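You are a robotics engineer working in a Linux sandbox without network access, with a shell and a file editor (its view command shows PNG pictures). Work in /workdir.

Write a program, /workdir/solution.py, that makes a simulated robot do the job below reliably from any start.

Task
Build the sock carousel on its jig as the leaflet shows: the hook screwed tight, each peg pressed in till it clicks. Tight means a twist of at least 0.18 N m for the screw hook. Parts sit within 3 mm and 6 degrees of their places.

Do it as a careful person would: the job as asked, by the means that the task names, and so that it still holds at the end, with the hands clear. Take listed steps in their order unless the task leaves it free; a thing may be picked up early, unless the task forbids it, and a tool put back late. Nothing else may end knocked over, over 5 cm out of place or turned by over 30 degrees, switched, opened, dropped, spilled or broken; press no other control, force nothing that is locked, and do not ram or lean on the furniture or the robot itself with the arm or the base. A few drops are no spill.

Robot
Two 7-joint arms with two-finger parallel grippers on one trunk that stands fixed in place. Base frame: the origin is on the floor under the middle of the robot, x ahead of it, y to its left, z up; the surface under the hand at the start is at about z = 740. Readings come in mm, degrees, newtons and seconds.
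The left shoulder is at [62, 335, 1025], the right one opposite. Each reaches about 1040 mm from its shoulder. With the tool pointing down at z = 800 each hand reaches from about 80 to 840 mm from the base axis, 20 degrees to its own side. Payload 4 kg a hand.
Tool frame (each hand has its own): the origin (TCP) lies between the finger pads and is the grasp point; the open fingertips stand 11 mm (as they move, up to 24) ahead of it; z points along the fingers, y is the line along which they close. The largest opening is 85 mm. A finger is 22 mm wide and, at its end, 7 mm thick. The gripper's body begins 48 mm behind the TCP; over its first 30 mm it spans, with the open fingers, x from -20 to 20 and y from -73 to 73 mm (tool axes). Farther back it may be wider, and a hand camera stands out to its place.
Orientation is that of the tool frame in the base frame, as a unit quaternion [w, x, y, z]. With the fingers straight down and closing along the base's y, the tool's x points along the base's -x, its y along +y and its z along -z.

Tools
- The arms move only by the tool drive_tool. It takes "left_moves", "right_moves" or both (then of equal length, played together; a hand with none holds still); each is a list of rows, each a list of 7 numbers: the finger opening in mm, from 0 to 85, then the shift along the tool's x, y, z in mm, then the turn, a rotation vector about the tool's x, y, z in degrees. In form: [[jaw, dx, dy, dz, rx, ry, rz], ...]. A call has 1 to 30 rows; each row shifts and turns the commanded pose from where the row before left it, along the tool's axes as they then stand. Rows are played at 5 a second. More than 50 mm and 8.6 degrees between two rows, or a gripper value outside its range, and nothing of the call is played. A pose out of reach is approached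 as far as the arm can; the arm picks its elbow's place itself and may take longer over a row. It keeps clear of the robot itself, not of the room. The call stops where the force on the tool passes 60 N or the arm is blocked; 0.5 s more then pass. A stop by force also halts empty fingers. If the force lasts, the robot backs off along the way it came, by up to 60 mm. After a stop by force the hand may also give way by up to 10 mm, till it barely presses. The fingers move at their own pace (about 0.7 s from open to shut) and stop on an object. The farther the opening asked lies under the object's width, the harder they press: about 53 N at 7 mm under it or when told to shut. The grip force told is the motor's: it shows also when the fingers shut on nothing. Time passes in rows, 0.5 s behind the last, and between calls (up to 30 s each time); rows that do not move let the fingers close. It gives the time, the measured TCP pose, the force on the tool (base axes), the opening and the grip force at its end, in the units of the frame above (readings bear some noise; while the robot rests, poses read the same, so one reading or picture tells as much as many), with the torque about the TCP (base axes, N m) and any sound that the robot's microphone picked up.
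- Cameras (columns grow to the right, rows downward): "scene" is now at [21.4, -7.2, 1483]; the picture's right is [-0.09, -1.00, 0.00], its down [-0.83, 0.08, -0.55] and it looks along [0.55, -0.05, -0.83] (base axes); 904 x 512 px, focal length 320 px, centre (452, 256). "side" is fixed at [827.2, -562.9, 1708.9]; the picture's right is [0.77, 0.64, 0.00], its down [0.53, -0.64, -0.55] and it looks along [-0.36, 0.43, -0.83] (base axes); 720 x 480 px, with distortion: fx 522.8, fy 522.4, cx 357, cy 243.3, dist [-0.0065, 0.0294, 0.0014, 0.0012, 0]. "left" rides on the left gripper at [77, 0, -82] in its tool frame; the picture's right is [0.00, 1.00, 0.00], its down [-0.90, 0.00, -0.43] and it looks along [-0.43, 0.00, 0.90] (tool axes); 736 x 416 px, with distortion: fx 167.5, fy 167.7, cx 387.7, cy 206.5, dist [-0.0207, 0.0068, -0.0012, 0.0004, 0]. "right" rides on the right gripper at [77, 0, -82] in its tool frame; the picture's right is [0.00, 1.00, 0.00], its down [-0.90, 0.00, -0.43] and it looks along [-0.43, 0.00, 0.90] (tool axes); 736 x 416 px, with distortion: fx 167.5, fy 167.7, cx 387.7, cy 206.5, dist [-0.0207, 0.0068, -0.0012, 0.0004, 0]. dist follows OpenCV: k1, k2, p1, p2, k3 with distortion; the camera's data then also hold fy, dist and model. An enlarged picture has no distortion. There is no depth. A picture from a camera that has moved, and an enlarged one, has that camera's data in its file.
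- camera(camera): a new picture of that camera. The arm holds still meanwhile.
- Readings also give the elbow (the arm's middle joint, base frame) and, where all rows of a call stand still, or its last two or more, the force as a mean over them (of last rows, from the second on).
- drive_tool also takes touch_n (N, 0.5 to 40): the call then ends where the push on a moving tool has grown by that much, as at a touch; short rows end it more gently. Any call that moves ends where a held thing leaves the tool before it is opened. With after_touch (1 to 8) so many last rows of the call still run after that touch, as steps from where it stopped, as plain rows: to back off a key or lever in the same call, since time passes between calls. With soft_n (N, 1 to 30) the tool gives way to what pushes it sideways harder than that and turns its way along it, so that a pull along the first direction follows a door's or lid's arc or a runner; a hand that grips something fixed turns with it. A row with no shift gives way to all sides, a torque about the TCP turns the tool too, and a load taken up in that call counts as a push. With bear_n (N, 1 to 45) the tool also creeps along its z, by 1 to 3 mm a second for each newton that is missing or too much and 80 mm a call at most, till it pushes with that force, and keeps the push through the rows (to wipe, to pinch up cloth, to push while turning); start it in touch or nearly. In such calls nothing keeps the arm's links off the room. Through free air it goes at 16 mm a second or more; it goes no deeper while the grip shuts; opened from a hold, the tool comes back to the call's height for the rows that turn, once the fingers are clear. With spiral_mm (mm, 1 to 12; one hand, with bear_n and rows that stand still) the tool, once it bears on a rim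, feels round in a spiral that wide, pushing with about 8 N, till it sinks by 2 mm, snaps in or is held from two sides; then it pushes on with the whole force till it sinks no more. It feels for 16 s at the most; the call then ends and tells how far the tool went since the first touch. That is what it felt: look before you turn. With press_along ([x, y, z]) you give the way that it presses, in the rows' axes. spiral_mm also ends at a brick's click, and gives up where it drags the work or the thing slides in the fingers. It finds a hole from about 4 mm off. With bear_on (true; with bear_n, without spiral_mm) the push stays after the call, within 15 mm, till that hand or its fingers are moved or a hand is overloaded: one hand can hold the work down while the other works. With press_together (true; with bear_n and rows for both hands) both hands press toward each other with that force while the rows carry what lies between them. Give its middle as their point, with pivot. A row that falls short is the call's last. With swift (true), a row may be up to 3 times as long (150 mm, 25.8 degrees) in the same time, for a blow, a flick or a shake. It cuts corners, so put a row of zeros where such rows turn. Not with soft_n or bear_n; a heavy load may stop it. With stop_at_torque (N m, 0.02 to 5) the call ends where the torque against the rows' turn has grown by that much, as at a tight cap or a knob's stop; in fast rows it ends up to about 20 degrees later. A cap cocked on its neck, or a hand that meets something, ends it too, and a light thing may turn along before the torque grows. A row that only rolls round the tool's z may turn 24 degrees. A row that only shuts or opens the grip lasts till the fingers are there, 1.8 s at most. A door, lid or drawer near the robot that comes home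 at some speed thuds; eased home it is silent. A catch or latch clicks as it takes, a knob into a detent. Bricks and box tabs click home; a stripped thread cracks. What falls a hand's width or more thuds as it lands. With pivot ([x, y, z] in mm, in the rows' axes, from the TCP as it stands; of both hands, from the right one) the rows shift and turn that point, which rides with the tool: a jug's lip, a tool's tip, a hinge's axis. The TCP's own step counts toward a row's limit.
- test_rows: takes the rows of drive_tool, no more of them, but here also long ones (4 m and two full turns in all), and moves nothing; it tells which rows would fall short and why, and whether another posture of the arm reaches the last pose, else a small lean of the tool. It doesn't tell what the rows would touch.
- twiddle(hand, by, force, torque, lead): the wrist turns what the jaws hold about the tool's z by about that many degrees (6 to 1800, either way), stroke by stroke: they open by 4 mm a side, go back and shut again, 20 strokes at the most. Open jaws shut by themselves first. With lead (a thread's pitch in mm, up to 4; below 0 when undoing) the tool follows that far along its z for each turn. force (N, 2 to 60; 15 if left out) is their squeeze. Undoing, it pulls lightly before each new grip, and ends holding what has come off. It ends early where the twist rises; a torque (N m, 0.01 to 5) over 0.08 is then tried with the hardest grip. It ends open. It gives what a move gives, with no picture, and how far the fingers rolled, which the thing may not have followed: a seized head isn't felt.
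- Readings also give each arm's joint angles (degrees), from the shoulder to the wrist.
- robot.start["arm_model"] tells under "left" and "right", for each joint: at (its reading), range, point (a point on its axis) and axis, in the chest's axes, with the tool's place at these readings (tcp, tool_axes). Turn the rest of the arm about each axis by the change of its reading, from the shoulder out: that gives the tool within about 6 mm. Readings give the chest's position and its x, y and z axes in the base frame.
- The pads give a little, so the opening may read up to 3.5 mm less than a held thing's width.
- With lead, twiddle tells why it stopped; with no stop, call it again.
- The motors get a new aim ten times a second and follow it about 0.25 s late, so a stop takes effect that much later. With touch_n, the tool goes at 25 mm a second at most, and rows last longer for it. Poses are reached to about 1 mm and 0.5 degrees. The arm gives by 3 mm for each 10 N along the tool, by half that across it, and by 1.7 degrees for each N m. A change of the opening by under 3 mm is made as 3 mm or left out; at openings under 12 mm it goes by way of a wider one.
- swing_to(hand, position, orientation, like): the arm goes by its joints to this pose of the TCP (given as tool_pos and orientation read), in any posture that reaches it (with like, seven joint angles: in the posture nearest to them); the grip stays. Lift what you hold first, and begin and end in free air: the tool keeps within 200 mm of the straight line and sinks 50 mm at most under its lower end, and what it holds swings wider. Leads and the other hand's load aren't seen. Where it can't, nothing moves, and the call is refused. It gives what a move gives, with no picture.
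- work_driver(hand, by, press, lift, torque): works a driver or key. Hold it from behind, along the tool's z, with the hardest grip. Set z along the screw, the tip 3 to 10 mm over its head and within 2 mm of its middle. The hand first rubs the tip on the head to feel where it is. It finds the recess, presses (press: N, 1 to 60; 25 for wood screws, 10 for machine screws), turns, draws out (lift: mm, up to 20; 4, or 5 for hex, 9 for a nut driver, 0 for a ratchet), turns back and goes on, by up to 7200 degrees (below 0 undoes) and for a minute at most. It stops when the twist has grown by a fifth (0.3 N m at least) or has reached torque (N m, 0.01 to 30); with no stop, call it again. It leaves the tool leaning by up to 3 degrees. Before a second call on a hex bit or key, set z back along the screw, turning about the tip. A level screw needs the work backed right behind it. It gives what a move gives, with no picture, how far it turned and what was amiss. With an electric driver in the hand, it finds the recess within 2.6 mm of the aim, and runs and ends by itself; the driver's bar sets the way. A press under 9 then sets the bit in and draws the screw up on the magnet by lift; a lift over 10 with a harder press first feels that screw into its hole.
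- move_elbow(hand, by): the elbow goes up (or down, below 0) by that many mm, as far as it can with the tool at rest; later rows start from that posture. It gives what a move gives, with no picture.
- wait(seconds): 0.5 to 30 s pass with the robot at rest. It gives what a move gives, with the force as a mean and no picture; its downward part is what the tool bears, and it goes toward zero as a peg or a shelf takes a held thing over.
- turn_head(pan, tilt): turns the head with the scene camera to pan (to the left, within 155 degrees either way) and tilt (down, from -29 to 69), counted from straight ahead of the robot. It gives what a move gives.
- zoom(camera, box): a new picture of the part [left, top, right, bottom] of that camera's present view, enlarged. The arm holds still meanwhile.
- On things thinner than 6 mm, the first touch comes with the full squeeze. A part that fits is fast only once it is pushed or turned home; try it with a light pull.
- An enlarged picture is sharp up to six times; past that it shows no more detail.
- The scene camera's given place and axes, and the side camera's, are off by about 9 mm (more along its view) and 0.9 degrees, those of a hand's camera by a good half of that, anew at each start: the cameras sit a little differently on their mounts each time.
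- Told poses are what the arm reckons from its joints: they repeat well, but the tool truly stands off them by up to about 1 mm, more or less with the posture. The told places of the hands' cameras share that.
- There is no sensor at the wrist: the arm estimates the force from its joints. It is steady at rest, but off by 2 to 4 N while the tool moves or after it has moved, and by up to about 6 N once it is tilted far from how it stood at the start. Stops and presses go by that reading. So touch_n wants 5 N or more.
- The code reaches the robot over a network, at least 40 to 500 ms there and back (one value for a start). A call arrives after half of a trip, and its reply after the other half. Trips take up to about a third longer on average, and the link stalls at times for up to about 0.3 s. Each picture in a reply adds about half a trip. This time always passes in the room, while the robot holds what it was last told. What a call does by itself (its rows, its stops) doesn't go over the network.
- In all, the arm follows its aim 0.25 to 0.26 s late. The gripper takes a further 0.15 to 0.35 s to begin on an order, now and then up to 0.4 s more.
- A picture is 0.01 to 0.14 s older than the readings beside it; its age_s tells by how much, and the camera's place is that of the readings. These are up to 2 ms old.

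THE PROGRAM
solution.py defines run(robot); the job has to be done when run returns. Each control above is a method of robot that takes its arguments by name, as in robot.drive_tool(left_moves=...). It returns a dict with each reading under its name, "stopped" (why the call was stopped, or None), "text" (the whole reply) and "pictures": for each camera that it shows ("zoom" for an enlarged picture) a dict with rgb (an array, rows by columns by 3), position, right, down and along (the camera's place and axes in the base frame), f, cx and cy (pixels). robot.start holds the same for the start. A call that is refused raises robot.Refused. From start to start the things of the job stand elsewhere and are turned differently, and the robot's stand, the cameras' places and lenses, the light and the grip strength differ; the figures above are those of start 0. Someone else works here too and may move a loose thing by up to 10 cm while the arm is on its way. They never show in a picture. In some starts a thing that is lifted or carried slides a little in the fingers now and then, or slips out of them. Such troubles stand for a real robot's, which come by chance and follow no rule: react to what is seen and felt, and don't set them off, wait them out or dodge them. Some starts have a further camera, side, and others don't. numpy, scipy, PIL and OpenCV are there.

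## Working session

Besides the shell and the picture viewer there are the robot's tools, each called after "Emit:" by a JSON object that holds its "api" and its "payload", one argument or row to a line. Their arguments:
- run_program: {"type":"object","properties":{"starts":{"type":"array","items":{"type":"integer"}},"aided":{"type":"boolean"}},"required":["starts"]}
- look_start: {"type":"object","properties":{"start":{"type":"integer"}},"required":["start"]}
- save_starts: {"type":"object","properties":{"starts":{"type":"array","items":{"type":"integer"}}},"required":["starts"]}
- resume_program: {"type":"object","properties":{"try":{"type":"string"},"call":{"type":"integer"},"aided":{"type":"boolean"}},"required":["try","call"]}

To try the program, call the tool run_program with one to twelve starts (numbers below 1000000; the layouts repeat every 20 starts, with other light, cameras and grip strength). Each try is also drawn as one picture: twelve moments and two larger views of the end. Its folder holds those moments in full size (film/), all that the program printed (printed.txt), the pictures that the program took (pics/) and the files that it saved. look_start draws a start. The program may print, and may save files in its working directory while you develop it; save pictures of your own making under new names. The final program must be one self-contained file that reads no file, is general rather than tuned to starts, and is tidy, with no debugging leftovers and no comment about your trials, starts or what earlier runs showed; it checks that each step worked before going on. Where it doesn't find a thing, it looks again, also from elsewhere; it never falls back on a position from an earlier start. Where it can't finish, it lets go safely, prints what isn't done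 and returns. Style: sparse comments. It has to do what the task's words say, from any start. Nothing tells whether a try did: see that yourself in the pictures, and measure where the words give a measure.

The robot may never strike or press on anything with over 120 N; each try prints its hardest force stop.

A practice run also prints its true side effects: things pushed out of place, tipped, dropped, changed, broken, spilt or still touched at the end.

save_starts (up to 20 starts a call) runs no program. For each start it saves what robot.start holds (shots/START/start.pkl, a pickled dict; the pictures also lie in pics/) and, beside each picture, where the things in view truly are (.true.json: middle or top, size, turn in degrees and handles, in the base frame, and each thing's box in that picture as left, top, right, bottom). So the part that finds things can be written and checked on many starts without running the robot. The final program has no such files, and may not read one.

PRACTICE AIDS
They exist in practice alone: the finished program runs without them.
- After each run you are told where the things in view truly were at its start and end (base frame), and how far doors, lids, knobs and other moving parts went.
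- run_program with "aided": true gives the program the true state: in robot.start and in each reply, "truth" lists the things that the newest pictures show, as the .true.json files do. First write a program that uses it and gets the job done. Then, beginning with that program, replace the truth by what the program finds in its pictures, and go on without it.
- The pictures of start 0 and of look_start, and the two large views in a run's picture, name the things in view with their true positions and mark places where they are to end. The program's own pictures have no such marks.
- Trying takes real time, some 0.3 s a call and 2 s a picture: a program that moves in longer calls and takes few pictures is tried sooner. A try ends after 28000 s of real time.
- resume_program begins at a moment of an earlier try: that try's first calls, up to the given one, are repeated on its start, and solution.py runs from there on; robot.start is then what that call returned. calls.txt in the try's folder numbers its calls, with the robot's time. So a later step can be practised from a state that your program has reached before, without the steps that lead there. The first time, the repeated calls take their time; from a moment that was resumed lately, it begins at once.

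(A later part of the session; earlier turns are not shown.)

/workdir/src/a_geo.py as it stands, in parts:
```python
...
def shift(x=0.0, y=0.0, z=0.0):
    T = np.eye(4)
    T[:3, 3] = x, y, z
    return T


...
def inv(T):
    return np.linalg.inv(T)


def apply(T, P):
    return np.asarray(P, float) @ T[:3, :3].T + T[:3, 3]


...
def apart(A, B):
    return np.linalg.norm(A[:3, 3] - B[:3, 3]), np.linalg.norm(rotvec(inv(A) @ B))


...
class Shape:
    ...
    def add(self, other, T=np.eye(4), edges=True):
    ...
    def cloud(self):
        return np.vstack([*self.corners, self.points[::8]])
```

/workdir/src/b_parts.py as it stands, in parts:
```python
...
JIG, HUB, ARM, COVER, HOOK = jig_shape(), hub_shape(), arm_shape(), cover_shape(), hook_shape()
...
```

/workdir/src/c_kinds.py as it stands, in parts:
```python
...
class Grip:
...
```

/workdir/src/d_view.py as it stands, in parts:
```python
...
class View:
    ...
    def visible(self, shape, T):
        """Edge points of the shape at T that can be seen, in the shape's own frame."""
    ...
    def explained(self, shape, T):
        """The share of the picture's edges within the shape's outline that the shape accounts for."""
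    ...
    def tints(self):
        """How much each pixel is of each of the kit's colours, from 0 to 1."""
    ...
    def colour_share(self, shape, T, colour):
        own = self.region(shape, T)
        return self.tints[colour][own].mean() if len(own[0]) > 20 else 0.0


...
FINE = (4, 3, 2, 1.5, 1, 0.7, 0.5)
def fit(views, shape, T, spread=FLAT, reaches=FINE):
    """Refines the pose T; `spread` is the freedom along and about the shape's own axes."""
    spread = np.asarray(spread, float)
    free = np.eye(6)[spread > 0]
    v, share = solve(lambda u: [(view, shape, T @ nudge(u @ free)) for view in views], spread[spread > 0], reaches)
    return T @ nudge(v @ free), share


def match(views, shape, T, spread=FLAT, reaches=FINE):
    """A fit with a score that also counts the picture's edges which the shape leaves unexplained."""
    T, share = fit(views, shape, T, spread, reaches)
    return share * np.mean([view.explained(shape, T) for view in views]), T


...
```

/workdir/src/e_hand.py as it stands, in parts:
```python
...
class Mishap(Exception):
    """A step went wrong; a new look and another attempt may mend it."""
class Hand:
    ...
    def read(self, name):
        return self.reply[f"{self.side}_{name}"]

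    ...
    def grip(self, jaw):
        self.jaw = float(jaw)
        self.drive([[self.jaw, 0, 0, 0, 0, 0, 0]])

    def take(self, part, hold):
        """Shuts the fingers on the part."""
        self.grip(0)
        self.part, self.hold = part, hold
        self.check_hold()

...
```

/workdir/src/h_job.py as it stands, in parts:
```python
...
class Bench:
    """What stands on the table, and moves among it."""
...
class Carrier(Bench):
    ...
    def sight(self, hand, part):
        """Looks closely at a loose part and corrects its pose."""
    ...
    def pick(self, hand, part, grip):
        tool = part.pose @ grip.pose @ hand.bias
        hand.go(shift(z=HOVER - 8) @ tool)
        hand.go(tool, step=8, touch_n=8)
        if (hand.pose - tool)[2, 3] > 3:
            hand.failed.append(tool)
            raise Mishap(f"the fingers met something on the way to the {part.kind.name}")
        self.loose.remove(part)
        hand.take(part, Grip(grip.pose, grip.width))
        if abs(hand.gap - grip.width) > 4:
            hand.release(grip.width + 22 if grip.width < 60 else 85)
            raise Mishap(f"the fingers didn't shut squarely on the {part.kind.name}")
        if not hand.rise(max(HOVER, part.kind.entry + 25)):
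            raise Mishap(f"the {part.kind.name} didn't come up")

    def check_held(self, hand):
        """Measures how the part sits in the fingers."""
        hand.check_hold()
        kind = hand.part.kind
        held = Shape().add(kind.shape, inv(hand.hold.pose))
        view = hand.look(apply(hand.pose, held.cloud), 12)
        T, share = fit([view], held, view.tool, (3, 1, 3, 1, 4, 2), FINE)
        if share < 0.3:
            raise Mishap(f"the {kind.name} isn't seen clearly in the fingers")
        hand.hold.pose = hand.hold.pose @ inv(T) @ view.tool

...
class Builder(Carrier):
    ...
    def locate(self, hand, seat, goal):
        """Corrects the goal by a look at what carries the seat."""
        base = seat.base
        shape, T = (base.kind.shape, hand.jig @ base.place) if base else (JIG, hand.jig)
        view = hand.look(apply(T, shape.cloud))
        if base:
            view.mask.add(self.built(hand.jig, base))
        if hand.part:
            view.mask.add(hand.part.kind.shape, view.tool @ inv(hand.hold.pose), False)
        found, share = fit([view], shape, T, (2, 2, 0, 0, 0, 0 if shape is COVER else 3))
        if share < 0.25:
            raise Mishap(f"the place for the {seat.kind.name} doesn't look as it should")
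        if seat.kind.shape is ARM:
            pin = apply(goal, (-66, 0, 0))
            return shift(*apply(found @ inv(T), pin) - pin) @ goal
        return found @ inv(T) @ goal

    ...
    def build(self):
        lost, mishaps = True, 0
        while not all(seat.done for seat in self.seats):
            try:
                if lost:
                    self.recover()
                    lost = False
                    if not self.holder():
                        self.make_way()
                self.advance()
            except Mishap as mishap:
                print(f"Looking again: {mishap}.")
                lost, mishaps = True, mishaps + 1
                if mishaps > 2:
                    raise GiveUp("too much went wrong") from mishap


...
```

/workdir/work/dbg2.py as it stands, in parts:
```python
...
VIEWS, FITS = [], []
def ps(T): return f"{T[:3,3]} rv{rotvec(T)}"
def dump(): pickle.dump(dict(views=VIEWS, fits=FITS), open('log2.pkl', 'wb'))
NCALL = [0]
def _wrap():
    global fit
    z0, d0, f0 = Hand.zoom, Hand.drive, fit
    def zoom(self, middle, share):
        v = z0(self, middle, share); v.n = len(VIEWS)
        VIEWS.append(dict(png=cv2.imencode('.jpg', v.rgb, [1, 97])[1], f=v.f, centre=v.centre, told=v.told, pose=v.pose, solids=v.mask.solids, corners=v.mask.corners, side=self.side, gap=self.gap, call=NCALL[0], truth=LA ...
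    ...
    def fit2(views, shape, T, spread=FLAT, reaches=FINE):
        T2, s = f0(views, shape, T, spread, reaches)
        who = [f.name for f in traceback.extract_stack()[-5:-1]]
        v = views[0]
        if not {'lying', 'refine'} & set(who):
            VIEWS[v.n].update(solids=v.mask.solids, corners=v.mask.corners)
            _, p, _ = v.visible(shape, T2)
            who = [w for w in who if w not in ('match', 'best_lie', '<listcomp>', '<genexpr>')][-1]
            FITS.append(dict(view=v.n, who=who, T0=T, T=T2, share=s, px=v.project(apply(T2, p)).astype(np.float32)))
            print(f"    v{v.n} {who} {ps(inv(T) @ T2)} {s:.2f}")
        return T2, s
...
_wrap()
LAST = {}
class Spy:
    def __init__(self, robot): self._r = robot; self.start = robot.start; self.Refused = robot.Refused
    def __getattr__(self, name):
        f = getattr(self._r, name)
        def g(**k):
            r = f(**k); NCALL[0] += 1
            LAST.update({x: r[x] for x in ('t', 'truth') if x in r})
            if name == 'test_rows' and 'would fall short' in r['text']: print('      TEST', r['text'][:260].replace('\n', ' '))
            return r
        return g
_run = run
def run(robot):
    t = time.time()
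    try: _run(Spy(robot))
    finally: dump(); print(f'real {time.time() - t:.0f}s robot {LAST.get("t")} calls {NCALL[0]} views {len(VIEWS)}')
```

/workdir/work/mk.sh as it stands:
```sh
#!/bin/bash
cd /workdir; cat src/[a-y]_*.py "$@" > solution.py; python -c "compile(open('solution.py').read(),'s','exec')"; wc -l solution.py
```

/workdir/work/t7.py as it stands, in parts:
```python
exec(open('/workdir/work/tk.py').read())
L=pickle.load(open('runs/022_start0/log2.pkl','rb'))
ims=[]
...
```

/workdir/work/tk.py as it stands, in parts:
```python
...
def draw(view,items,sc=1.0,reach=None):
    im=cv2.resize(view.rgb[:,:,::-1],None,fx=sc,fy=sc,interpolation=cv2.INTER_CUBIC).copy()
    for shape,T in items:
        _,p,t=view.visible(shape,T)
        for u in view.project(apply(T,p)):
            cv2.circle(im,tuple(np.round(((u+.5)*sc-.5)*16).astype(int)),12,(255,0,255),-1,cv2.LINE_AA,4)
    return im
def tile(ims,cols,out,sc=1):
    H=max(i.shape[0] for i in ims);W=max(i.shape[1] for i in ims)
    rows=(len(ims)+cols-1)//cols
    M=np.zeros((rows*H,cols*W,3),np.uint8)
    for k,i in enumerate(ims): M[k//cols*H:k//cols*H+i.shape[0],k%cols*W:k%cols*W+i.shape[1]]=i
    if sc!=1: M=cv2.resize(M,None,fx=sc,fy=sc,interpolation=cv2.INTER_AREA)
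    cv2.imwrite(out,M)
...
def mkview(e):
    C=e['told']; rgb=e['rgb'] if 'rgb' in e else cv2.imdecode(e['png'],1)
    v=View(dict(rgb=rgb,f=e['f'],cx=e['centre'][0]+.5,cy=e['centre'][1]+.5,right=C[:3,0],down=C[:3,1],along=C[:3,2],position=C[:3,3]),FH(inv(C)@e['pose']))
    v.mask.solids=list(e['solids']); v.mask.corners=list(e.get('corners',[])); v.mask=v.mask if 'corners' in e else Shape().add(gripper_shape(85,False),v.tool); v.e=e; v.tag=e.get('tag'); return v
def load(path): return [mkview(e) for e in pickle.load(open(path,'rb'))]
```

```bash
cd /workdir; cat > work/sv.py <<'EOF'
# usage: sv.py run v1 v2 ... : show views with their fits
exec(open('/workdir/work/tk.py').read())
run=glob.glob(f'/workdir/runs/{sys.argv[1]}*')[0]
L=pickle.load(open(run+'/log2.pkl','rb'))
ims=[]
for a in sys.argv[2:]:
    n=int(a.rstrip('r')); e=L['views'][n]; im=cv2.imdecode(e['png'],1)[:,:,::-1].copy()
    fs=[f for f in L['fits'] if f['view']==n]
    if fs and not a.endswith('r'):
        f=max(fs,key=lambda f:f['share'])
        for u in f['px']: cv2.circle(im,tuple(np.round(u*16).astype(int)),12,(255,0,255),-1,cv2.LINE_AA,4)
        cv2.putText(im,f"{f['who']} {f['share']:.2f}",(60,20),0,.6,(0,0,255),2)
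    cv2.putText(im,str(n),(5,20),0,.6,(0,0,255),2)
    ims.append(im)
tile(ims,1 if len(ims)==1 else 2 if len(ims)<=6 else 3,'/workdir/work/o.png',1 if len(ims)<=6 else .75)
EOF
python work/sv.py 023 23 24
```

```text
(no output)
```

View /workdir/work/o.png

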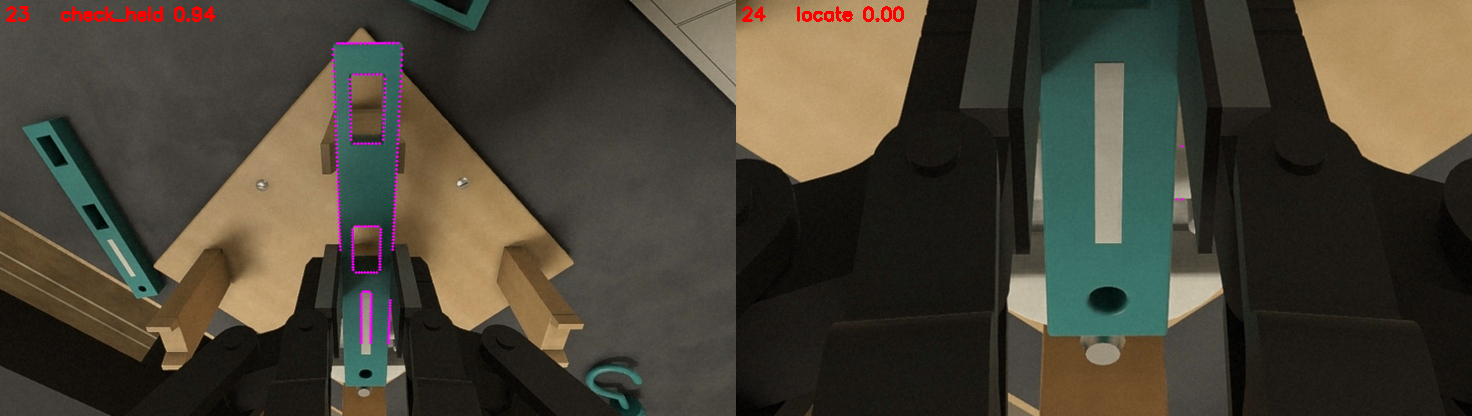

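```bash
cd /workdir; python - <<'EOF'
p='src/h_job.py'; s=open(p).read()
s=s.replace('''            view.mask.add(hand.part.kind.shape, view.tool @ inv(hand.hold.pose), False)
        found, share''','''            view.mask.add(hand.part.kind.shape, view.tool @ inv(hand.hold.pose), False)
        if len(view.visible(shape, T)[0]) < 40:
            return goal
        found, share''')
open(p,'w').write(s)
EOF
work/mk.sh work/dbg2.py
```

```text
1715 solution.py
```

Emit:
{"api": "run_program", "payload": {
  "starts": [0],
  "aided": true
}}

```text
start 0: the program ran to its end; ended at 289 s after 181 calls; force stops 0; side effects: none; picture: runs/024_start0/film.png
truly, at the start (base frame, mm): carousel hub middle [621.0, -120.0, 763.0], turned 48.0 degrees; carousel arm middle [403.0, 220.0, 746.0], turned 57.0 degrees; carousel arm middle [657.0, 194.0, 746.0], turned -67.0 degrees; carousel arm middle [517.0, 270.0, 746.0], turned -108.0 degrees; carousel arm middle [725.0, 437.0, 746.0], turned -78.0 degrees; hub cover middle [487.0, -458.0, 745.0], turned 24.0 degrees; red hanging peg middle [410.0, -183.0, 787.0], turned -87.0 degrees; yellow hanging peg middle [473.0, -229.0, 787.0], turned -87.0 degrees; red hanging peg middle [475.0, -279.0, 787.0], turned -87.0 degrees; yellow hanging peg middle [419.0, -333.0, 787.0], turned -87.0 degrees; red hanging peg middle [413.0, -233.0, 787.0], turned -87.0 degrees; yellow hanging peg middle [470.0, -179.0, 787.0], turned -87.0 degrees; red hanging peg middle [416.0, -283.0, 787.0], turned -87.0 degrees; yellow hanging peg middle [478.0, -329.0, 787.0], turned -87.0 degrees; screw hook middle [581.0, -246.0, 751.0], turned 168.0 degrees; peg rest middle [444.0, -256.0, 775.0], turned -87.0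 degrees
truly, at the end (base frame, mm): carousel hub middle [513.0, 50.0, 833.0], turned 134.0 degrees; carousel arm middle [573.0, -10.0, 832.0], turned -46.0 degrees; carousel arm middle [657.0, 194.0, 746.0], turned -67.0 degrees; carousel arm middle [574.0, 111.0, 828.0], turned 45.0 degrees; carousel arm middle [725.0, 437.0, 746.0], turned -78.0 degrees; hub cover middle [487.0, -458.0, 745.0], turned 24.0 degrees; red hanging peg middle [410.0, -183.0, 787.0], turned -87.0 degrees; yellow hanging peg middle [473.0, -229.0, 787.0], turned -87.0 degrees; red hanging peg middle [475.0, -279.0, 787.0], turned -87.0 degrees; yellow hanging peg middle [419.0, -333.0, 787.0], turned -87.0 degrees; red hanging peg middle [413.0, -233.0, 787.0], turned -87.0 degrees; yellow hanging peg middle [470.0, -179.0, 787.0], turned -87.0 degrees; red hanging peg middle [416.0, -283.0, 787.0], turned -87.0 degrees; yellow hanging peg middle [478.0, -329.0, 787.0], turned -87.0 degrees; screw hook middle [581.0, -246.0, 751.0], turned 168.0 degrees; peg rest middle [444.0, -256.0, 775.0], turned -87.0 degrees
.2]
[91] t136.6 insert left arm#1 
    v23 check_held [ 0.38  0.13 -1.56] rv[ 0.   -0.24  0.05] 0.94
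      [99] t151.5 left [569.2 105.4 849. ] F[1.5, 0.3, 0.1] gap 20 heard None  stopped in row 12 (left hand): the force on the tool changed by as much as was asked; the commanded pose now lies on the row's line, as far along as the tool got
    miss [ 0.85 -0.19  0.77] F [1.5 0.3 0.1] posture [570.  57.  70.] j [56.9, -63.8] elbow [317.0, 194.0, 1328.9]
    v25 inspect [ 0.34 -0.42  0.83] rv[-0.   -0.3   0.08] 0.95
    v26 sight [-1.43  0.83  0.  ] rv[ 0.    0.   -0.03] 0.89
    v26 sight [ 0.99 -0.83  0.  ] rv[ 0.    0.   -0.04] 0.65
[107] t164.2 pick right arm 
    gap 20.0 lean 0 posture [655.  69.  -1.] j [71.9, -16.7] elbow [322.9, -76.1, 1232.8]
[111] t171.8 insert right arm#4 
    v27 check_held [-1.12 -0.13  0.57] rv[ 0.07  0.19 -0.32] 0.56
    miss [-0.39 -0.23 -0.88] F [-0.7 -0.1  4.4] posture [620.  65. -79.] j [65.2, -86.0] elbow [356.9, -194.9, 1291.1]
    v29 inspect [ 1.68  0.39 -0.45] rv[-0.03  1.72 -0.4 ] 0.24
Looking again: the arm doesn't sit in its place.
[128] t202.8 survey 
    [('arm', [728.0, 438.0, 740.0], 0), ('cover', [487.0, -458.0, 740.0], 0), ('arm', [659.0, 196.0, 740.0], 0), ('hook', [573.0, -288.0, 754.0], 96), ('arm', [645.0, -104.0, 740.0], 0)] ['y', 'y', 'r', 'r', 'y', 'r', 'y', 'r']
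    v34 sight [-0.61  0.45  0.  ] rv[ 0.    0.   -1.93] 0.30
    v34 sight [0.68 3.7  0.  ] rv[0.   0.   1.97] 0.44
Looking again: the arm isn't where it was.
[148] t235.0 survey 
    [('cover', [487.0, -459.0, 740.0], 0), ('arm', [727.0, 438.0, 740.0], 0), ('arm', [659.0, 195.0, 740.0], 0), ('hook', [572.0, -288.0, 754.0], 96), ('arm', [644.0, -104.0, 740.0], 0)] ['y', 'y', 'r', 'r', 'y', 'r', 'y', 'r']
    v39 sight [-0.36 -2.97  0.  ] rv[0.   0.   1.91] 0.61
    v39 sight [0.38 2.97 0.  ] rv[0.   0.   1.95] 0.44
[165] t263.2 pick right arm 
    gap 20.3 lean 0 posture [629.  64. -58.] j [63.8, -62.0] elbow [383.9, -231.0, 1273.9]
[169] t272.1 insert right arm#4 
    v40 check_held [-0.82  0.22  0.03] rv[-0.07  2.65 -0.25] 0.59
    miss [-0.01  0.21 -2.47] F [2.1 0.1 3.7] posture [620.  64. -76.] j [64.0, -78.9] elbow [348.1, -182.1, 1294.2]
    v42 inspect [-0.67 -0.45  2.2 ] rv[ 0.05  1.37 -0.62] 0.81
Looking again: the arm doesn't sit in its place.
Stopped: too much went wrong. Not done: arm, arm, arm, cover, hook, red peg, red peg, red peg, red peg, yellow peg, yellow peg, yellow peg, yellow peg
real 229s robot 289.1 calls 181 views 43
```

```bash
cd /workdir; python work/sv.py 024 26 27 29 39 40 42
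```

```text
(no output)
```

View /workdir/work/o.png

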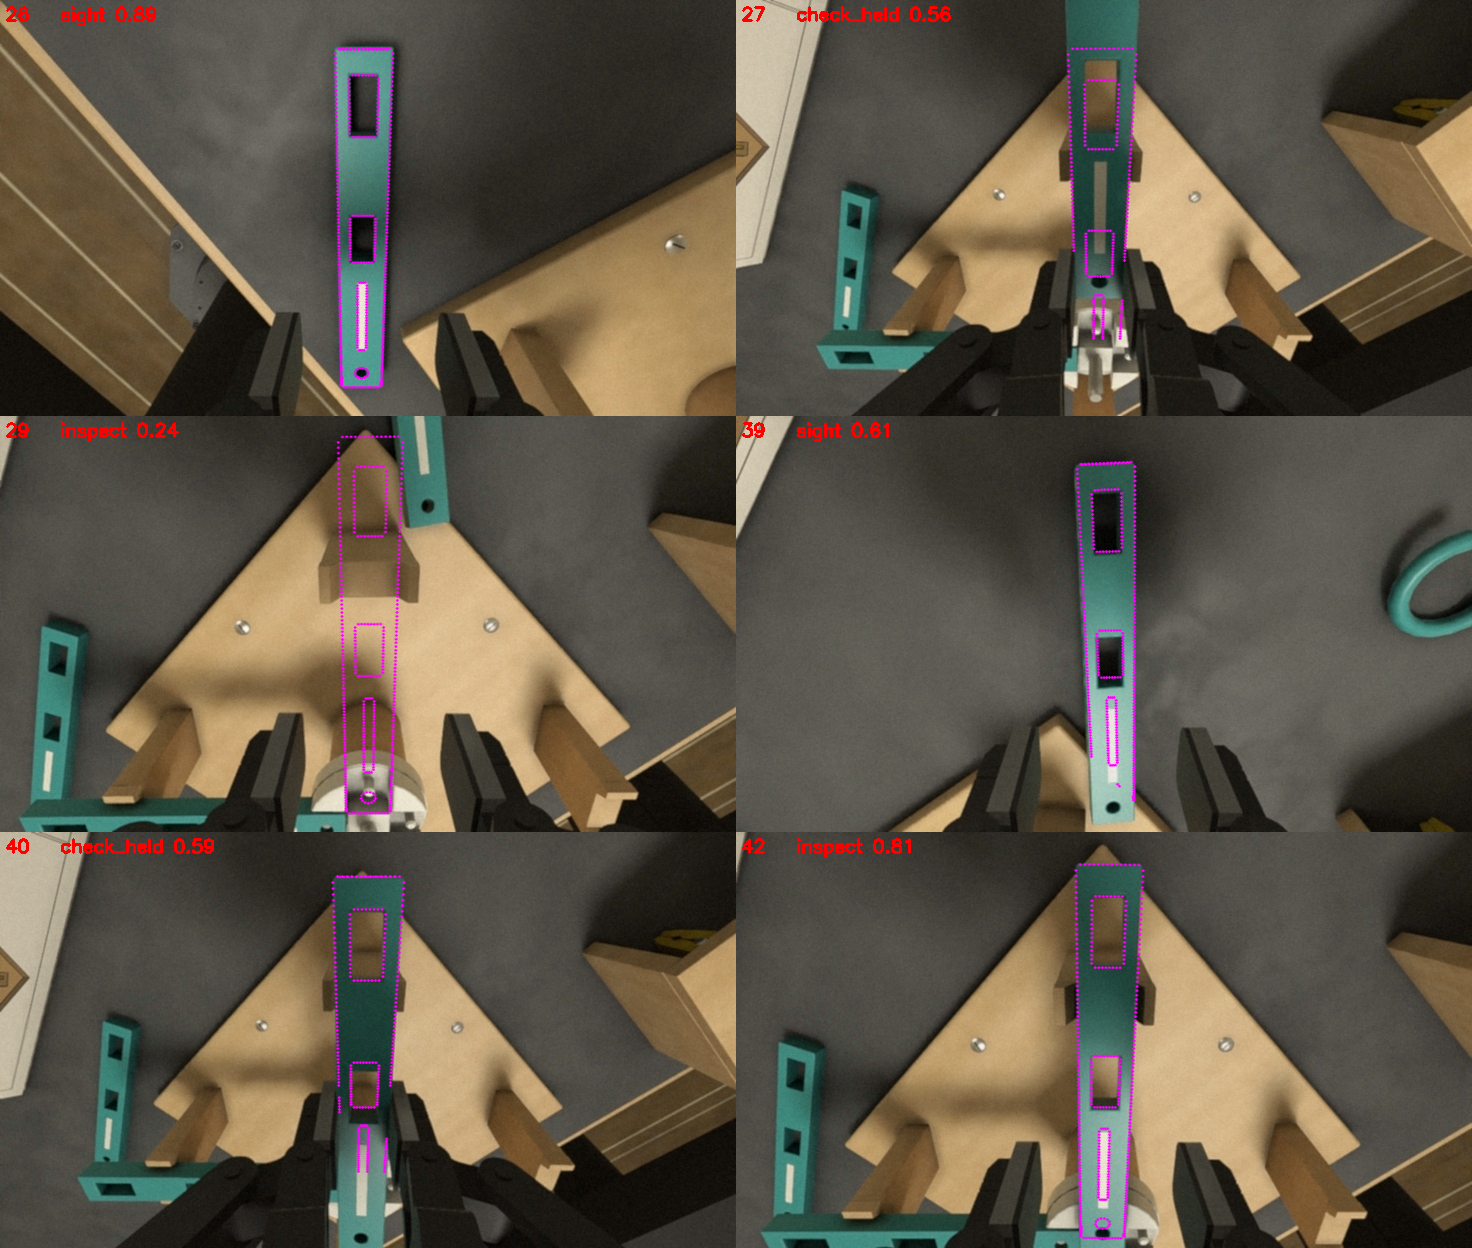

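```bash
cd /workdir; ls runs/024_start0 runs/024_start0/film; sed -n 104,122p runs/024_start0/calls.txt | cut -c1-200; python - <<'EOF'
import pickle
L=pickle.load(open('runs/024_start0/log2.pkl','rb'))
for n in (25,26,27,28,29,30,39,40):
    e=L['views'][n]
    print(n,e['call'],[(t['centre'],t['yaw'],t.get('tilt')) for t in e['truth'] if 'arm' in t['name']])
print(L['views'][27]['truth'][0])
EOF
```

```text
runs/024_start0:
calls.txt
film
film.png
log2.pkl
pics
printed.txt
solution.py

runs/024_start0/film:
00_0s.png
01_18s.png
02_38s.png
03_57s.png
04_78s.png
05_98s.png
06_124s.png
07_152s.png
08_178s.png
09_211s.png
10_250s.png
11_289s.png
104 159.2 s drive_tool
105 159.5 s test_rows
106 164.2 s drive_tool
107 164.5 s zoom
108 165.9 s drive_tool
109 168.7 s drive_tool
110 170.3 s drive_tool
111 171.8 s drive_tool
112 172.2 s test_rows
113 176.4 s drive_tool
114 176.7 s zoom
115 177.1 s zoom
116 178.2 s drive_tool
117 179.8 s drive_tool
118 182.3 s drive_tool
119 184.9 s drive_tool
120 187.5 s drive_tool
121 189.9 s drive_tool
122 193.0 s drive_tool
25 102 [([403.0, 220.0, 746.0], 57.0, 0), ([657.0, 194.0, 746.0], -67.0, 0), ([574.0, 111.0, 828.0], 45.0, 0), ([725.0, 437.0, 746.0], -78.0, 0)]
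26 107 [([403.0, 220.0, 746.0], 57.0, 0), ([657.0, 194.0, 746.0], -67.0, 0), ([574.0, 111.0, 828.0], 45.0, 0), ([725.0, 437.0, 746.0], -78.0, 0)]
27 114 [([615.0, -50.0, 852.0], -44.0, 0), ([657.0, 194.0, 746.0], -67.0, 0), ([574.0, 111.0, 828.0], 45.0, 0), ([725.0, 437.0, 746.0], -78.0, 0)]
28 115 [([615.0, -50.0, 852.0], -44.0, 0), ([657.0, 194.0, 746.0], -67.0, 0), ([574.0, 111.0, 828.0], 45.0, 0), ([725.0, 437.0, 746.0], -78.0, 0)]
29 125 [([642.0, -105.0, 753.0], -36.0, 8), ([657.0, 194.0, 746.0], -67.0, 0), ([574.0, 111.0, 828.0], 45.0, 0), ([725.0, 437.0, 746.0], -78.0, 0)]
30 131 [([642.0, -105.0, 753.0], -36.0, 8), ([657.0, 194.0, 746.0], -67.0, 0), ([574.0, 111.0, 828.0], 45.0, 0), ([725.0, 437.0, 746.0], -78.0, 0)]
39 165 [([642.0, -105.0, 753.0], -36.0, 8), ([657.0, 194.0, 746.0], -67.0, 0), ([574.0, 111.0, 828.0], 45.0, 0), ([725.0, 437.0, 746.0], -78.0, 0)]
40 172 [([573.0, -10.0, 861.0], -45.0, 6), ([657.0, 194.0, 746.0], -67.0, 0), ([574.0, 111.0, 828.0], 45.0, 0), ([725.0, 437.0, 746.0], -78.0, 0)]
{'name': 'carousel hub', 'centre': [513.0, 50.0, 833.0], 'size': [58.0, 58.0, 46.0], 'yaw': 134.0, 'tilt': 0, 'foot_top_z': [810.0, 856.0]}
```

```bash
cd /workdir; ls runs/024_start0/pics | wc -l; ls runs/024_start0/pics | head; cat > work/probe.py <<'EOF'
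import numpy as np
def run(robot):
    def show(r):
        print(r['t'], r['right_tool_pos'], r['right_finger_gap'], list(r.get('pictures',{})), [(t['centre'],t['yaw'],t['tilt']) for t in r.get('truth',[]) if 'arm' in t['name']][:1])
    show(robot.start)
    show(robot.camera(camera='right'))
EOF
cp work/probe.py solution.py
```

```text
94
000_left.json
000_left.png
000_right.json
000_right.png
000_scene.json
000_scene.png
000_side.json
000_side.png
006_zoom.json
006_zoom.png
```

Emit:
{"api": "resume_program", "payload": {
  "try": "runs/024_start0",
  "call": 110,
  "aided": true
}}

```text
start 0: the program crashed; ended at 171 s after 1 calls; force stops 0; side effects: pc arm0 is still touched; picture: runs/025_start0/film.png
truly, at the start (base frame, mm): carousel hub middle [621.0, -120.0, 763.0], turned 48.0 degrees; carousel arm middle [403.0, 220.0, 746.0], turned 57.0 degrees; carousel arm middle [657.0, 194.0, 746.0], turned -67.0 degrees; carousel arm middle [517.0, 270.0, 746.0], turned -108.0 degrees; carousel arm middle [725.0, 437.0, 746.0], turned -78.0 degrees; hub cover middle [487.0, -458.0, 745.0], turned 24.0 degrees; red hanging peg middle [410.0, -183.0, 787.0], turned -87.0 degrees; yellow hanging peg middle [473.0, -229.0, 787.0], turned -87.0 degrees; red hanging peg middle [475.0, -279.0, 787.0], turned -87.0 degrees; yellow hanging peg middle [419.0, -333.0, 787.0], turned -87.0 degrees; red hanging peg middle [413.0, -233.0, 787.0], turned -87.0 degrees; yellow hanging peg middle [470.0, -179.0, 787.0], turned -87.0 degrees; red hanging peg middle [416.0, -283.0, 787.0], turned -87.0 degrees; yellow hanging peg middle [478.0, -329.0, 787.0], turned -87.0 degrees; screw hook middle [581.0, -246.0, 751.0], turned 168.0 degrees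; peg rest middle [444.0, -256.0, 775.0], turned -87.0 degrees
truly, at the end (base frame, mm): carousel hub middle [513.0, 50.0, 833.0], turned 134.0 degrees; carousel arm middle [433.0, 267.0, 746.0], turned 58.0 degrees; carousel arm middle [657.0, 194.0, 746.0], turned -67.0 degrees; carousel arm middle [574.0, 111.0, 828.0], turned 45.0 degrees; carousel arm middle [725.0, 437.0, 746.0], turned -78.0 degrees; hub cover middle [487.0, -458.0, 745.0], turned 24.0 degrees; red hanging peg middle [410.0, -183.0, 787.0], turned -87.0 degrees; yellow hanging peg middle [473.0, -229.0, 787.0], turned -87.0 degrees; red hanging peg middle [475.0, -279.0, 787.0], turned -87.0 degrees; yellow hanging peg middle [419.0, -333.0, 787.0], turned -87.0 degrees; red hanging peg middle [413.0, -233.0, 787.0], turned -87.0 degrees; yellow hanging peg middle [470.0, -179.0, 787.0], turned -87.0 degrees; red hanging peg middle [416.0, -283.0, 787.0], turned -87.0 degrees; yellow hanging peg middle [478.0, -329.0, 787.0], turned -87.0 degrees; screw hook middle [581.0, -246.0, 751.0], turned 168.0 degrees
170.3 [399.2, 212.7, 767.7] 20.0 [] [([433.0, 267.0, 746.0], 58.0, 0)]
Traceback (most recent call last):
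  File "solution.py", line 6, in run
    show(robot.camera(camera='right'))
    ~~~~^^^^^^^^^^^^^^^^^^^^^^^^^^^^^^
  File "solution.py", line 4, in show
    print(r['t'], r['right_tool_pos'], r['right_finger_gap'], list(r.get('pictures',{})), [(t['centre'],t['yaw'],t['tilt']) for t in r.get('truth',[]) if 'arm' in t['name']][:1])
          ~^^^^^
KeyError: 't'
```

```bash
cd /workdir; python - <<'EOF'
p='src/h_job.py'; s=open(p).read()
old=s[s.index("        self.loose.remove(part)\n        hand.take"):s.index("        if abs(hand.gap - grip.width) > 4:")]
new='''        expected = part.pose
        self.sight(hand, part)
        if max(apart(expected, part.pose)) > 6:
            raise Mishap(f"the {part.kind.name} has moved")
        self.loose.remove(part)
        hand.take(part, Grip(grip.pose, grip.width))
'''
s=s.replace(old,new)
s=s.replace('''        T, share = fit([view], held, view.tool, (3, 1, 3, 1, 4, 2), FINE)
        if share < 0.3:''','''        score, T = match([view], held, view.tool, (3, 1, 3, 1, 4, 2), FINE)
        if score < 0.25:''')
s=s.replace("if mishaps > 2:","if mishaps > 3:")
open(p,'w').write(s)

p='work/dbg2.py'; s=open(p).read()
s=s.replace("NCALL = [0]\n","""NCALL = [0]
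_out = open('trace.txt', 'w'); _print = print; TRUTH = []; JOB = []
def print(*a):
    _print(*a, file=_out, flush=True)
    if not str(a[0]).startswith((' ', '[')): _print(f'[{NCALL[0]}]', *a)
""")
s=s.replace("dict(views=VIEWS, fits=FITS)","dict(views=VIEWS, fits=FITS, truth=TRUTH)")
s=s.replace("""            if name == 'test_rows' and""","""            if 'truth' in r and 'left_tool_pos' in r and JOB: watch(r, name)
            if name == 'test_rows' and""")
s=s.replace("LAST = {}\n","""LAST = {}
REL = {}
def tpose(r, side):
    w, x, y, z = r[side + '_orientation']; T = shift(*r[side + '_tool_pos']); T[:3, :3] = Rotation.from_quat([x, y, z, w]).as_matrix(); return T
def watch(r, name):
    TRUTH.append(dict(call=NCALL[0], t=r.get('t'), left=tpose(r, 'left'), right=tpose(r, 'right'), gaps=(r['left_finger_gap'], r['right_finger_gap']), truth=r['truth']))
    for h in JOB[0].hands:
        if not h.part: REL.pop(h.side, None); continue
        key = {'hub': 'carousel hub', 'arm': 'carousel arm', 'cover': 'hub cover', 'hook': 'screw hook'}.get(h.part.kind.name, h.part.kind.name.split()[0])
        T = tpose(r, h.side)
        c = [t for t in r['truth'] if t['name'].startswith(key)]
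        if not c: continue
        e = apply(T @ inv(h.hold.pose), (h.part.kind.shape.cloud.min(0) + h.part.kind.shape.cloud.max(0)) / 2)
        t = min(c, key=lambda t: np.linalg.norm(e - t['centre'])); q = apply(inv(T), t['centre'])
        if h.side in REL and np.linalg.norm(q - REL[h.side]) > 2.2: print(f"      TRUTH [{NCALL[0]}] {h.side} {t['name']} in hand {REL[h.side]} -> {q} at {t['centre']} tilt {t['tilt']} gap {r[h.side + '_finger_gap']}"); REL[h.side] = q
        REL.setdefault(h.side, q)
_init = Bench.__init__
def _i(self, robot): _init(self, robot); JOB.append(self)
Bench.__init__ = _i
""")
s=s.replace("""            print(f"    v{v.n} {who} {ps(inv(T) @ T2)} {s:.2f}")""","""            print(f"    v{v.n} {who} {ps(inv(T) @ T2)} {s:.2f} x {v.explained(shape, T2):.2f}")""")
open(p,'w').write(s)
EOF
work/mk.sh work/dbg2.py
```

```text
1742 solution.py
```

Emit:
{"api": "run_program", "payload": {
  "starts": [0],
  "aided": true
}}

```text
start 0: the program ran to its end; ended at 430 s after 268 calls; force stops 0; side effects: none; picture: runs/026_start0/film.png
truly, at the start (base frame, mm): carousel hub middle [621.0, -120.0, 763.0], turned 48.0 degrees; carousel arm middle [403.0, 220.0, 746.0], turned 57.0 degrees; carousel arm middle [657.0, 194.0, 746.0], turned -67.0 degrees; carousel arm middle [517.0, 270.0, 746.0], turned -108.0 degrees; carousel arm middle [725.0, 437.0, 746.0], turned -78.0 degrees; hub cover middle [487.0, -458.0, 745.0], turned 24.0 degrees; red hanging peg middle [410.0, -183.0, 787.0], turned -87.0 degrees; yellow hanging peg middle [473.0, -229.0, 787.0], turned -87.0 degrees; red hanging peg middle [475.0, -279.0, 787.0], turned -87.0 degrees; yellow hanging peg middle [419.0, -333.0, 787.0], turned -87.0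 degrees; red hanging peg middle [413.0, -233.0, 787.0], turned -87.0 degrees; yellow hanging peg middle [470.0, -179.0, 787.0], turned -87.0 degrees; red hanging peg middle [416.0, -283.0, 787.0], turned -87.0 degrees; yellow hanging peg middle [478.0, -329.0, 787.0], turned -87.0 degrees; screw hook middle [581.0, -246.0, 751.0], turned 168.0 degrees; peg rest middle [444.0, -256.0, 775.0], turned -87.0 degrees
truly, at the end (base frame, mm): carousel hub middle [513.0, 50.0, 833.0], turned 135.0 degrees; carousel arm middle [574.0, -10.0, 828.0], turned -45.0 degrees; carousel arm middle [452.0, -10.0, 828.0], turned -135.0 degrees; carousel arm middle [573.0, 111.0, 828.0], turned 45.0 degrees; carousel arm middle [453.0, 110.0, 828.0], turned 135.0 degrees; hub cover middle [514.0, 50.0, 839.0], turned -90.0 degrees; red hanging peg middle [410.0, -183.0, 787.0], turned -87.0 degrees; yellow hanging peg middle [473.0, -229.0, 787.0], turned -87.0 degrees; red hanging peg middle [475.0, -279.0, 787.0], turned -87.0 degrees; yellow hanging peg middle [419.0, -333.0, 787.0], turned -87.0 degrees; red hanging peg middle [413.0, -233.0, 787.0], turned -87.0 degrees; yellow hanging peg middle [470.0, -179.0, 787.0], turned -87.0 degrees; red hanging peg middle [416.0, -283.0, 787.0], turned -87.0 degrees; yellow hanging peg middle [478.0, -329.0, 787.0], turned -87.0 degrees; screw hook middle [581.0, -246.0, 751.0], turned 168.0 degrees; peg rest middle [444.0, -256.0, 775.0], turned -87.0 degrees
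[68] Looking again: the hub isn't where it was.
[91] Looking again: the hub isn't where it was.
[243] Looking again: the hook isn't where it was.
[266] Looking again: the hook isn't where it was.
[266] Stopped: too much went wrong. Not done: hook, red peg, red peg, red peg, red peg, yellow peg, yellow peg, yellow peg, yellow peg
[268] real 352s robot 429.5 calls 268 views 68
```

```bash
cd /workdir; ls runs | tail -3; cut -c1-190 runs/026_start0/trace.txt | grep -v "^    \[(" 
```

```text
024_start0
025_start0
026_start0
[2] t1.9 survey 
[14] t16.1 calibrate right
   mount [-3.75  1.24 -3.96] rv[-0.18 -0.2  -0.29] jig [-5.18  3.65 -0.94] rv[-0.11 -0.13  0.17]
[37] t45.8 calibrate left
   mount [-2.06 -3.53 -7.26] rv[ 0.05 -0.25  0.28] jig [-3.7   3.58  0.01] rv[-0.15 -0.18  0.2 ]
    v18 sight [-0.78 -0.36  0.  ] rv[0.   0.   0.12] 0.87 x 0.73
    v18 sight [-0.84 -0.07  0.  ] rv[ 0.    0.   -8.67] 0.57 x 0.57
    v18 sight [-0.81  0.27  0.  ] rv[0.   0.   0.63] 0.50 x 0.47
    v18 sight [-0.65  0.54  0.  ] rv[0.   0.   6.66] 0.54 x 0.53
[65] t88.0 pick right hub 
    v19 sight [0.11 0.13 0.  ] rv[0.   0.   0.14] 0.86 x 0.73
    v19 sight [0.15 0.03 0.  ] rv[ 0.    0.   -2.18] 0.55 x 0.54
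    v19 sight [0.14 0.   0.  ] rv[ 0.    0.   -0.15] 0.52 x 0.50
    v19 sight [ 0.13 -0.07  0.  ] rv[0.   0.   6.54] 0.57 x 0.54
Looking again: the hub isn't where it was.
[71] t98.7 survey 
    v24 sight [-0.59  0.18  0.  ] rv[ 0.    0.   -0.01] 0.88 x 0.72
    v24 sight [-0.47  0.37  0.  ] rv[ 0.    0.   -8.82] 0.59 x 0.57
    v24 sight [-0.29  0.53  0.  ] rv[0.   0.   0.33] 0.50 x 0.47
    v24 sight [-0.08  0.59  0.  ] rv[0.   0.   6.64] 0.57 x 0.54
[88] t122.5 pick right hub 
    v25 sight [0.05 0.24 0.  ] rv[0.  0.  0.1] 0.87 x 0.73
    v25 sight [0.13 0.17 0.  ] rv[ 0.    0.   -3.54] 0.55 x 0.56
    v25 sight [0.18 0.12 0.  ] rv[ 0.    0.   -0.08] 0.50 x 0.49
    v25 sight [0.21 0.02 0.  ] rv[0.   0.   6.63] 0.55 x 0.55
Looking again: the hub isn't where it was.
[94] t132.4 survey 
    v30 sight [-0.63  0.31  0.  ] rv[0.   0.   0.08] 0.87 x 0.71
    v30 sight [-0.46  0.5   0.  ] rv[ 0.    0.   -8.06] 0.57 x 0.57
    v30 sight [-0.22  0.63  0.  ] rv[0.   0.   0.36] 0.48 x 0.48
    v30 sight [0.01 0.67 0.  ] rv[0.  0.  6.7] 0.56 x 0.54
[111] t158.3 pick right hub 
    v31 sight [0.24 0.09 0.  ] rv[0.  0.  0.1] 0.87 x 0.74
    v31 sight [ 0.28 -0.07  0.  ] rv[ 0.    0.   -2.21] 0.55 x 0.55
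    v31 sight [ 0.23 -0.14  0.  ] rv[0.   0.   0.86] 0.52 x 0.49
    v31 sight [ 0.16 -0.23  0.  ] rv[0.   0.   6.36] 0.57 x 0.54
    gap 58.0 lean 0 posture [ 608.   60. -108.] j [59.7, -105.5] elbow [364.2, -212.1, 1291.0]
[116] t168.0 insert right hub#0 
    v32 check_held [0.62 0.04 0.5 ] rv[ 0.16 -0.09 -0.11] 0.78 x 0.67
    v33 locate [0.06 0.16 0.  ] rv[-0.    0.    0.02] 0.69 x 0.52
    miss [ 0.14  0.22 -0.39] F [-1.2 -4.1  5.1] posture [606.  61. -41.] j [61.4, -49.3] elbow [338.0, -162.0, 1292.9]
    v34 inspect [ 0.55 -0.26 -0.42] rv[-0.1  -0.02  0.19] 0.87 x 0.66
    v35 sight [ 1.   -0.31  0.  ] rv[0.   0.   0.08] 0.89 x 0.76
    v35 sight [-1.02  0.3   0.  ] rv[0.   0.   0.11] 0.64 x 0.53
[135] t201.4 pick left arm 
    v36 sight [ 0.02 -0.37  0.  ] rv[0.   0.   0.02] 0.94 x 0.71
    v36 sight [-0.05  0.37  0.  ] rv[0.   0.   0.05] 0.69 x 0.48
    gap 20.0 lean 0 posture [ 475.   43. -101.] j [45.1, 85.1] elbow [315.1, 372.1, 1357.0]
[140] t209.5 insert left arm#1 
    v37 check_held [ 0.48  0.06 -0.83] rv[ 0.01 -0.02  0.05] 0.95 x 0.65
      [148] t224.2 left [568.8 105.  849.4] F[-0.4, -0.9, -1.3] gap 20 heard None  stopped in row 12 (left hand): the force on the tool changed by as much as was asked; the commanded pose no
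    miss [ 0.44 -0.27  0.75] F [-0.4 -0.9 -1.3] posture [573.  57.  70.] j [58.4, -59.4] elbow [310.9, 175.8, 1325.0]
    v39 inspect [-0.09 -0.08  0.88] rv[ 0.12 -0.45  0.1 ] 0.95 x 0.85
    v40 sight [-1.94  0.3   0.  ] rv[ 0.    0.   -0.12] 0.94 x 0.78
    v40 sight [ 1.92 -0.31  0.  ] rv[ 0.    0.   -0.13] 0.62 x 0.54
[156] t237.8 pick right arm 
    v41 sight [0.07 0.18 0.  ] rv[0.   0.   0.07] 0.82 x 0.69
    v41 sight [ 1.95 -0.17  0.  ] rv[0.   0.   0.08] 0.65 x 0.48
    gap 20.0 lean 0 posture [655.  69.  -1.] j [70.6, -13.8] elbow [308.1, -68.1, 1241.0]
[161] t246.2 insert right arm#4 
    v42 check_held [ 0.23  0.02 -0.27] rv[ 0.03 -0.87  0.2 ] 0.91 x 0.64
    miss [0.27 0.34 0.91] F [-1.7 -1.5  6. ] posture [620.  64. -79.] j [64.3, -81.5] elbow [342.9, -176.2, 1295.9]
    v44 inspect [0.1  0.52 0.38] rv[-0.17  0.14  0.22] 0.84 x 0.83
    v45 sight [-0.61 -1.71  0.  ] rv[0.  0.  0.3] 0.90 x 0.83
    v45 sight [-0.14  1.65  0.  ] rv[0.  0.  0.3] 0.61 x 0.55
[176] t270.6 pick left arm 
    v46 sight [-0.23 -0.14  0.  ] rv[0.   0.   0.09] 0.84 x 0.80
    v46 sight [0.29 0.13 0.  ] rv[0.   0.   0.09] 0.59 x 0.56
    gap 20.0 lean 0 posture [682.  74.  93.] j [78.3, -79.3] elbow [440.8, 330.0, 1204.1]
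[181] t278.8 insert left arm#2 
    v47 check_held [ 0.03  0.05 -1.26] rv[-0.04  0.32  0.09] 0.87 x 0.63
    v48 locate [ 0.17 -0.33  0.  ] rv[ 0.    0.   -0.17] 0.97 x 0.64
      [192] t300.4 left [459.  105.3 848.3] F[0.2, -1.0, -1.8] gap 20 heard None  stopped in row 12 (left hand): the force on the tool changed by as much as was asked; the commanded pose now
    miss [0.42 0.17 0.87] F [ 0.2 -1.  -1.8] posture [478.  46. -15.] j [46.0, 15.2] elbow [264.9, 222.1, 1375.9]
    v49 inspect [-0.86  0.1  -0.09] rv[-0.14 -0.22  0.11] 0.96 x 0.83
    v50 sight [-0.38 -1.47  0.  ] rv[0.   0.   0.06] 0.91 x 0.77
    v50 sight [0.59 1.45 0.  ] rv[0.   0.   0.08] 0.61 x 0.52
[198] t306.1 pick left arm 
    v51 sight [-0.28 -0.13  0.  ] rv[0.   0.   0.02] 0.90 x 0.71
    v51 sight [-0.5   0.09  0.  ] rv[0.   0.   0.09] 0.64 x 0.49
    gap 20.0 lean 0 posture [609.  61. -55.] j [61.0, 52.6] elbow [385.1, 291.2, 1290.2]
[203] t314.3 insert left arm#3 
    v52 check_held [ 0.99  0.14 -0.56] rv[0.08 0.15 0.12] 0.97 x 0.72
      [211] t327.0 left [471.8   7.2 849.5] F[0.6, -2.0, -1.3] gap 20 heard None  stopped in row 12 (left hand): the force on the tool changed by as much as was asked; the commanded pose now
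    miss [ 0.04 -0.8   0.93] F [ 0.6 -2.  -1.3] posture [543.  54. -96.] j [55.5, 82.3] elbow [319.1, 214.9, 1336.1]
    v54 inspect [-0.11  0.12  1.1 ] rv[ 0.04 -0.34 -0.17] 0.95 x 0.89
    v55 sight [-0.12 -0.12  0.  ] rv[ 0.    0.   -0.07] 0.75 x 0.83
[219] t340.9 pick right cover 
    v56 sight [-0.58  0.42  0.  ] rv[ 0.    0.   -0.06] 0.71 x 0.73
    gap 57.7 lean 0 posture [ 455.   40. -104.] j [42.3, -88.2] elbow [305.0, -351.0, 1365.8]
[224] t350.5 insert right cover#5 
    v57 check_held [ 0.29  0.03 -0.8 ] rv[ 0.06  0.09 -0.  ] 0.99 x 0.66
    v58 locate [-0.16 -0.58  0.  ] rv[-0.   -0.    0.21] 0.92 x 0.88
      [234] t372.9 right [513.6  49.9 856.6] F[0.8, -0.2, 0.6] gap 58 heard None  stopped in row 20 (right hand): the force on the tool changed by as much as was asked; the commanded pose no
    miss [-0.02 -0.27  0.86] F [ 0.8 -0.2  0.6] posture [610.  64.  84.] j [68.8, 64.1] elbow [374.0, -208.8, 1276.8]
    v59 inspect [-0.81 -0.27  0.47] rv[-0.18 -0.01 -0.  ] 0.95 x 0.88
    v60 sight [1.35 1.06 0.  ] rv[-0.   0.   0.5] 0.80 x 0.35
    v60 sight [ 1.53 -0.58  0.  ] rv[-0.    0.   -2.62] 0.43 x 0.31
[240] t383.9 pick right hook 
    v61 sight [ 0.6  -0.16  0.  ] rv[-0.   -0.   -0.15] 0.66 x 0.33
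    v61 sight [ 0.29 -3.02  0.  ] rv[-0.   -0.   -7.11] 0.47 x 0.32
Looking again: the hook isn't where it was.
[246] t394.2 survey 
    v66 sight [1.61 1.2  0.  ] rv[-0.   -0.   -0.03] 0.80 x 0.36
    v66 sight [ 1.75 -1.    0.  ] rv[-0.   -0.   -4.49] 0.43 x 0.31
[263] t419.5 pick right hook 
    v67 sight [ 0.65 -0.27  0.  ] rv[ 0.   -0.   -0.78] 0.72 x 0.32
    v67 sight [ 0.34 -2.71  0.  ] rv[ 0.   -0.   -7.01] 0.49 x 0.32
Looking again: the hook isn't where it was.
Stopped: too much went wrong. Not done: hook, red peg, red peg, red peg, red peg, yellow peg, yellow peg, yellow peg, yellow peg
real 352s robot 429.5 calls 268 views 68
```

```bash
cd /workdir; cat > work/t7.py <<'EOF'
exec(open('/workdir/work/tk.py').read())
L=pickle.load(open('runs/026_start0/log2.pkl','rb'))
ims=[]
for n,sh,col in ((19,HUB,'white'),(60,HOOK,'teal'),(61,HOOK,'teal')):
    f=[f for f in L['fits'] if f['view']==n][0]
    v=mkview(L['views'][n])
    print(f['who'],f['share'],v.explained(sh,f['T']),v.colour_share(sh,f['T'],col))
    ims.append(draw(v,[(sh,f['T'])])); ims.append(np.dstack([(v.tints[col]*255).astype(np.uint8),(v.contrast*255).astype(np.uint8),(v.contrast*255).astype(np.uint8)]))
tile(ims,2,'work/o.png')
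EOF
python work/t7.py
```

```text
sight 0.8629579375848032 0.7253831 0.24905677
sight 0.7977839335180056 0.36667258 0.43507272
sight 0.6568627450980392 0.42910013 0.63474554
```

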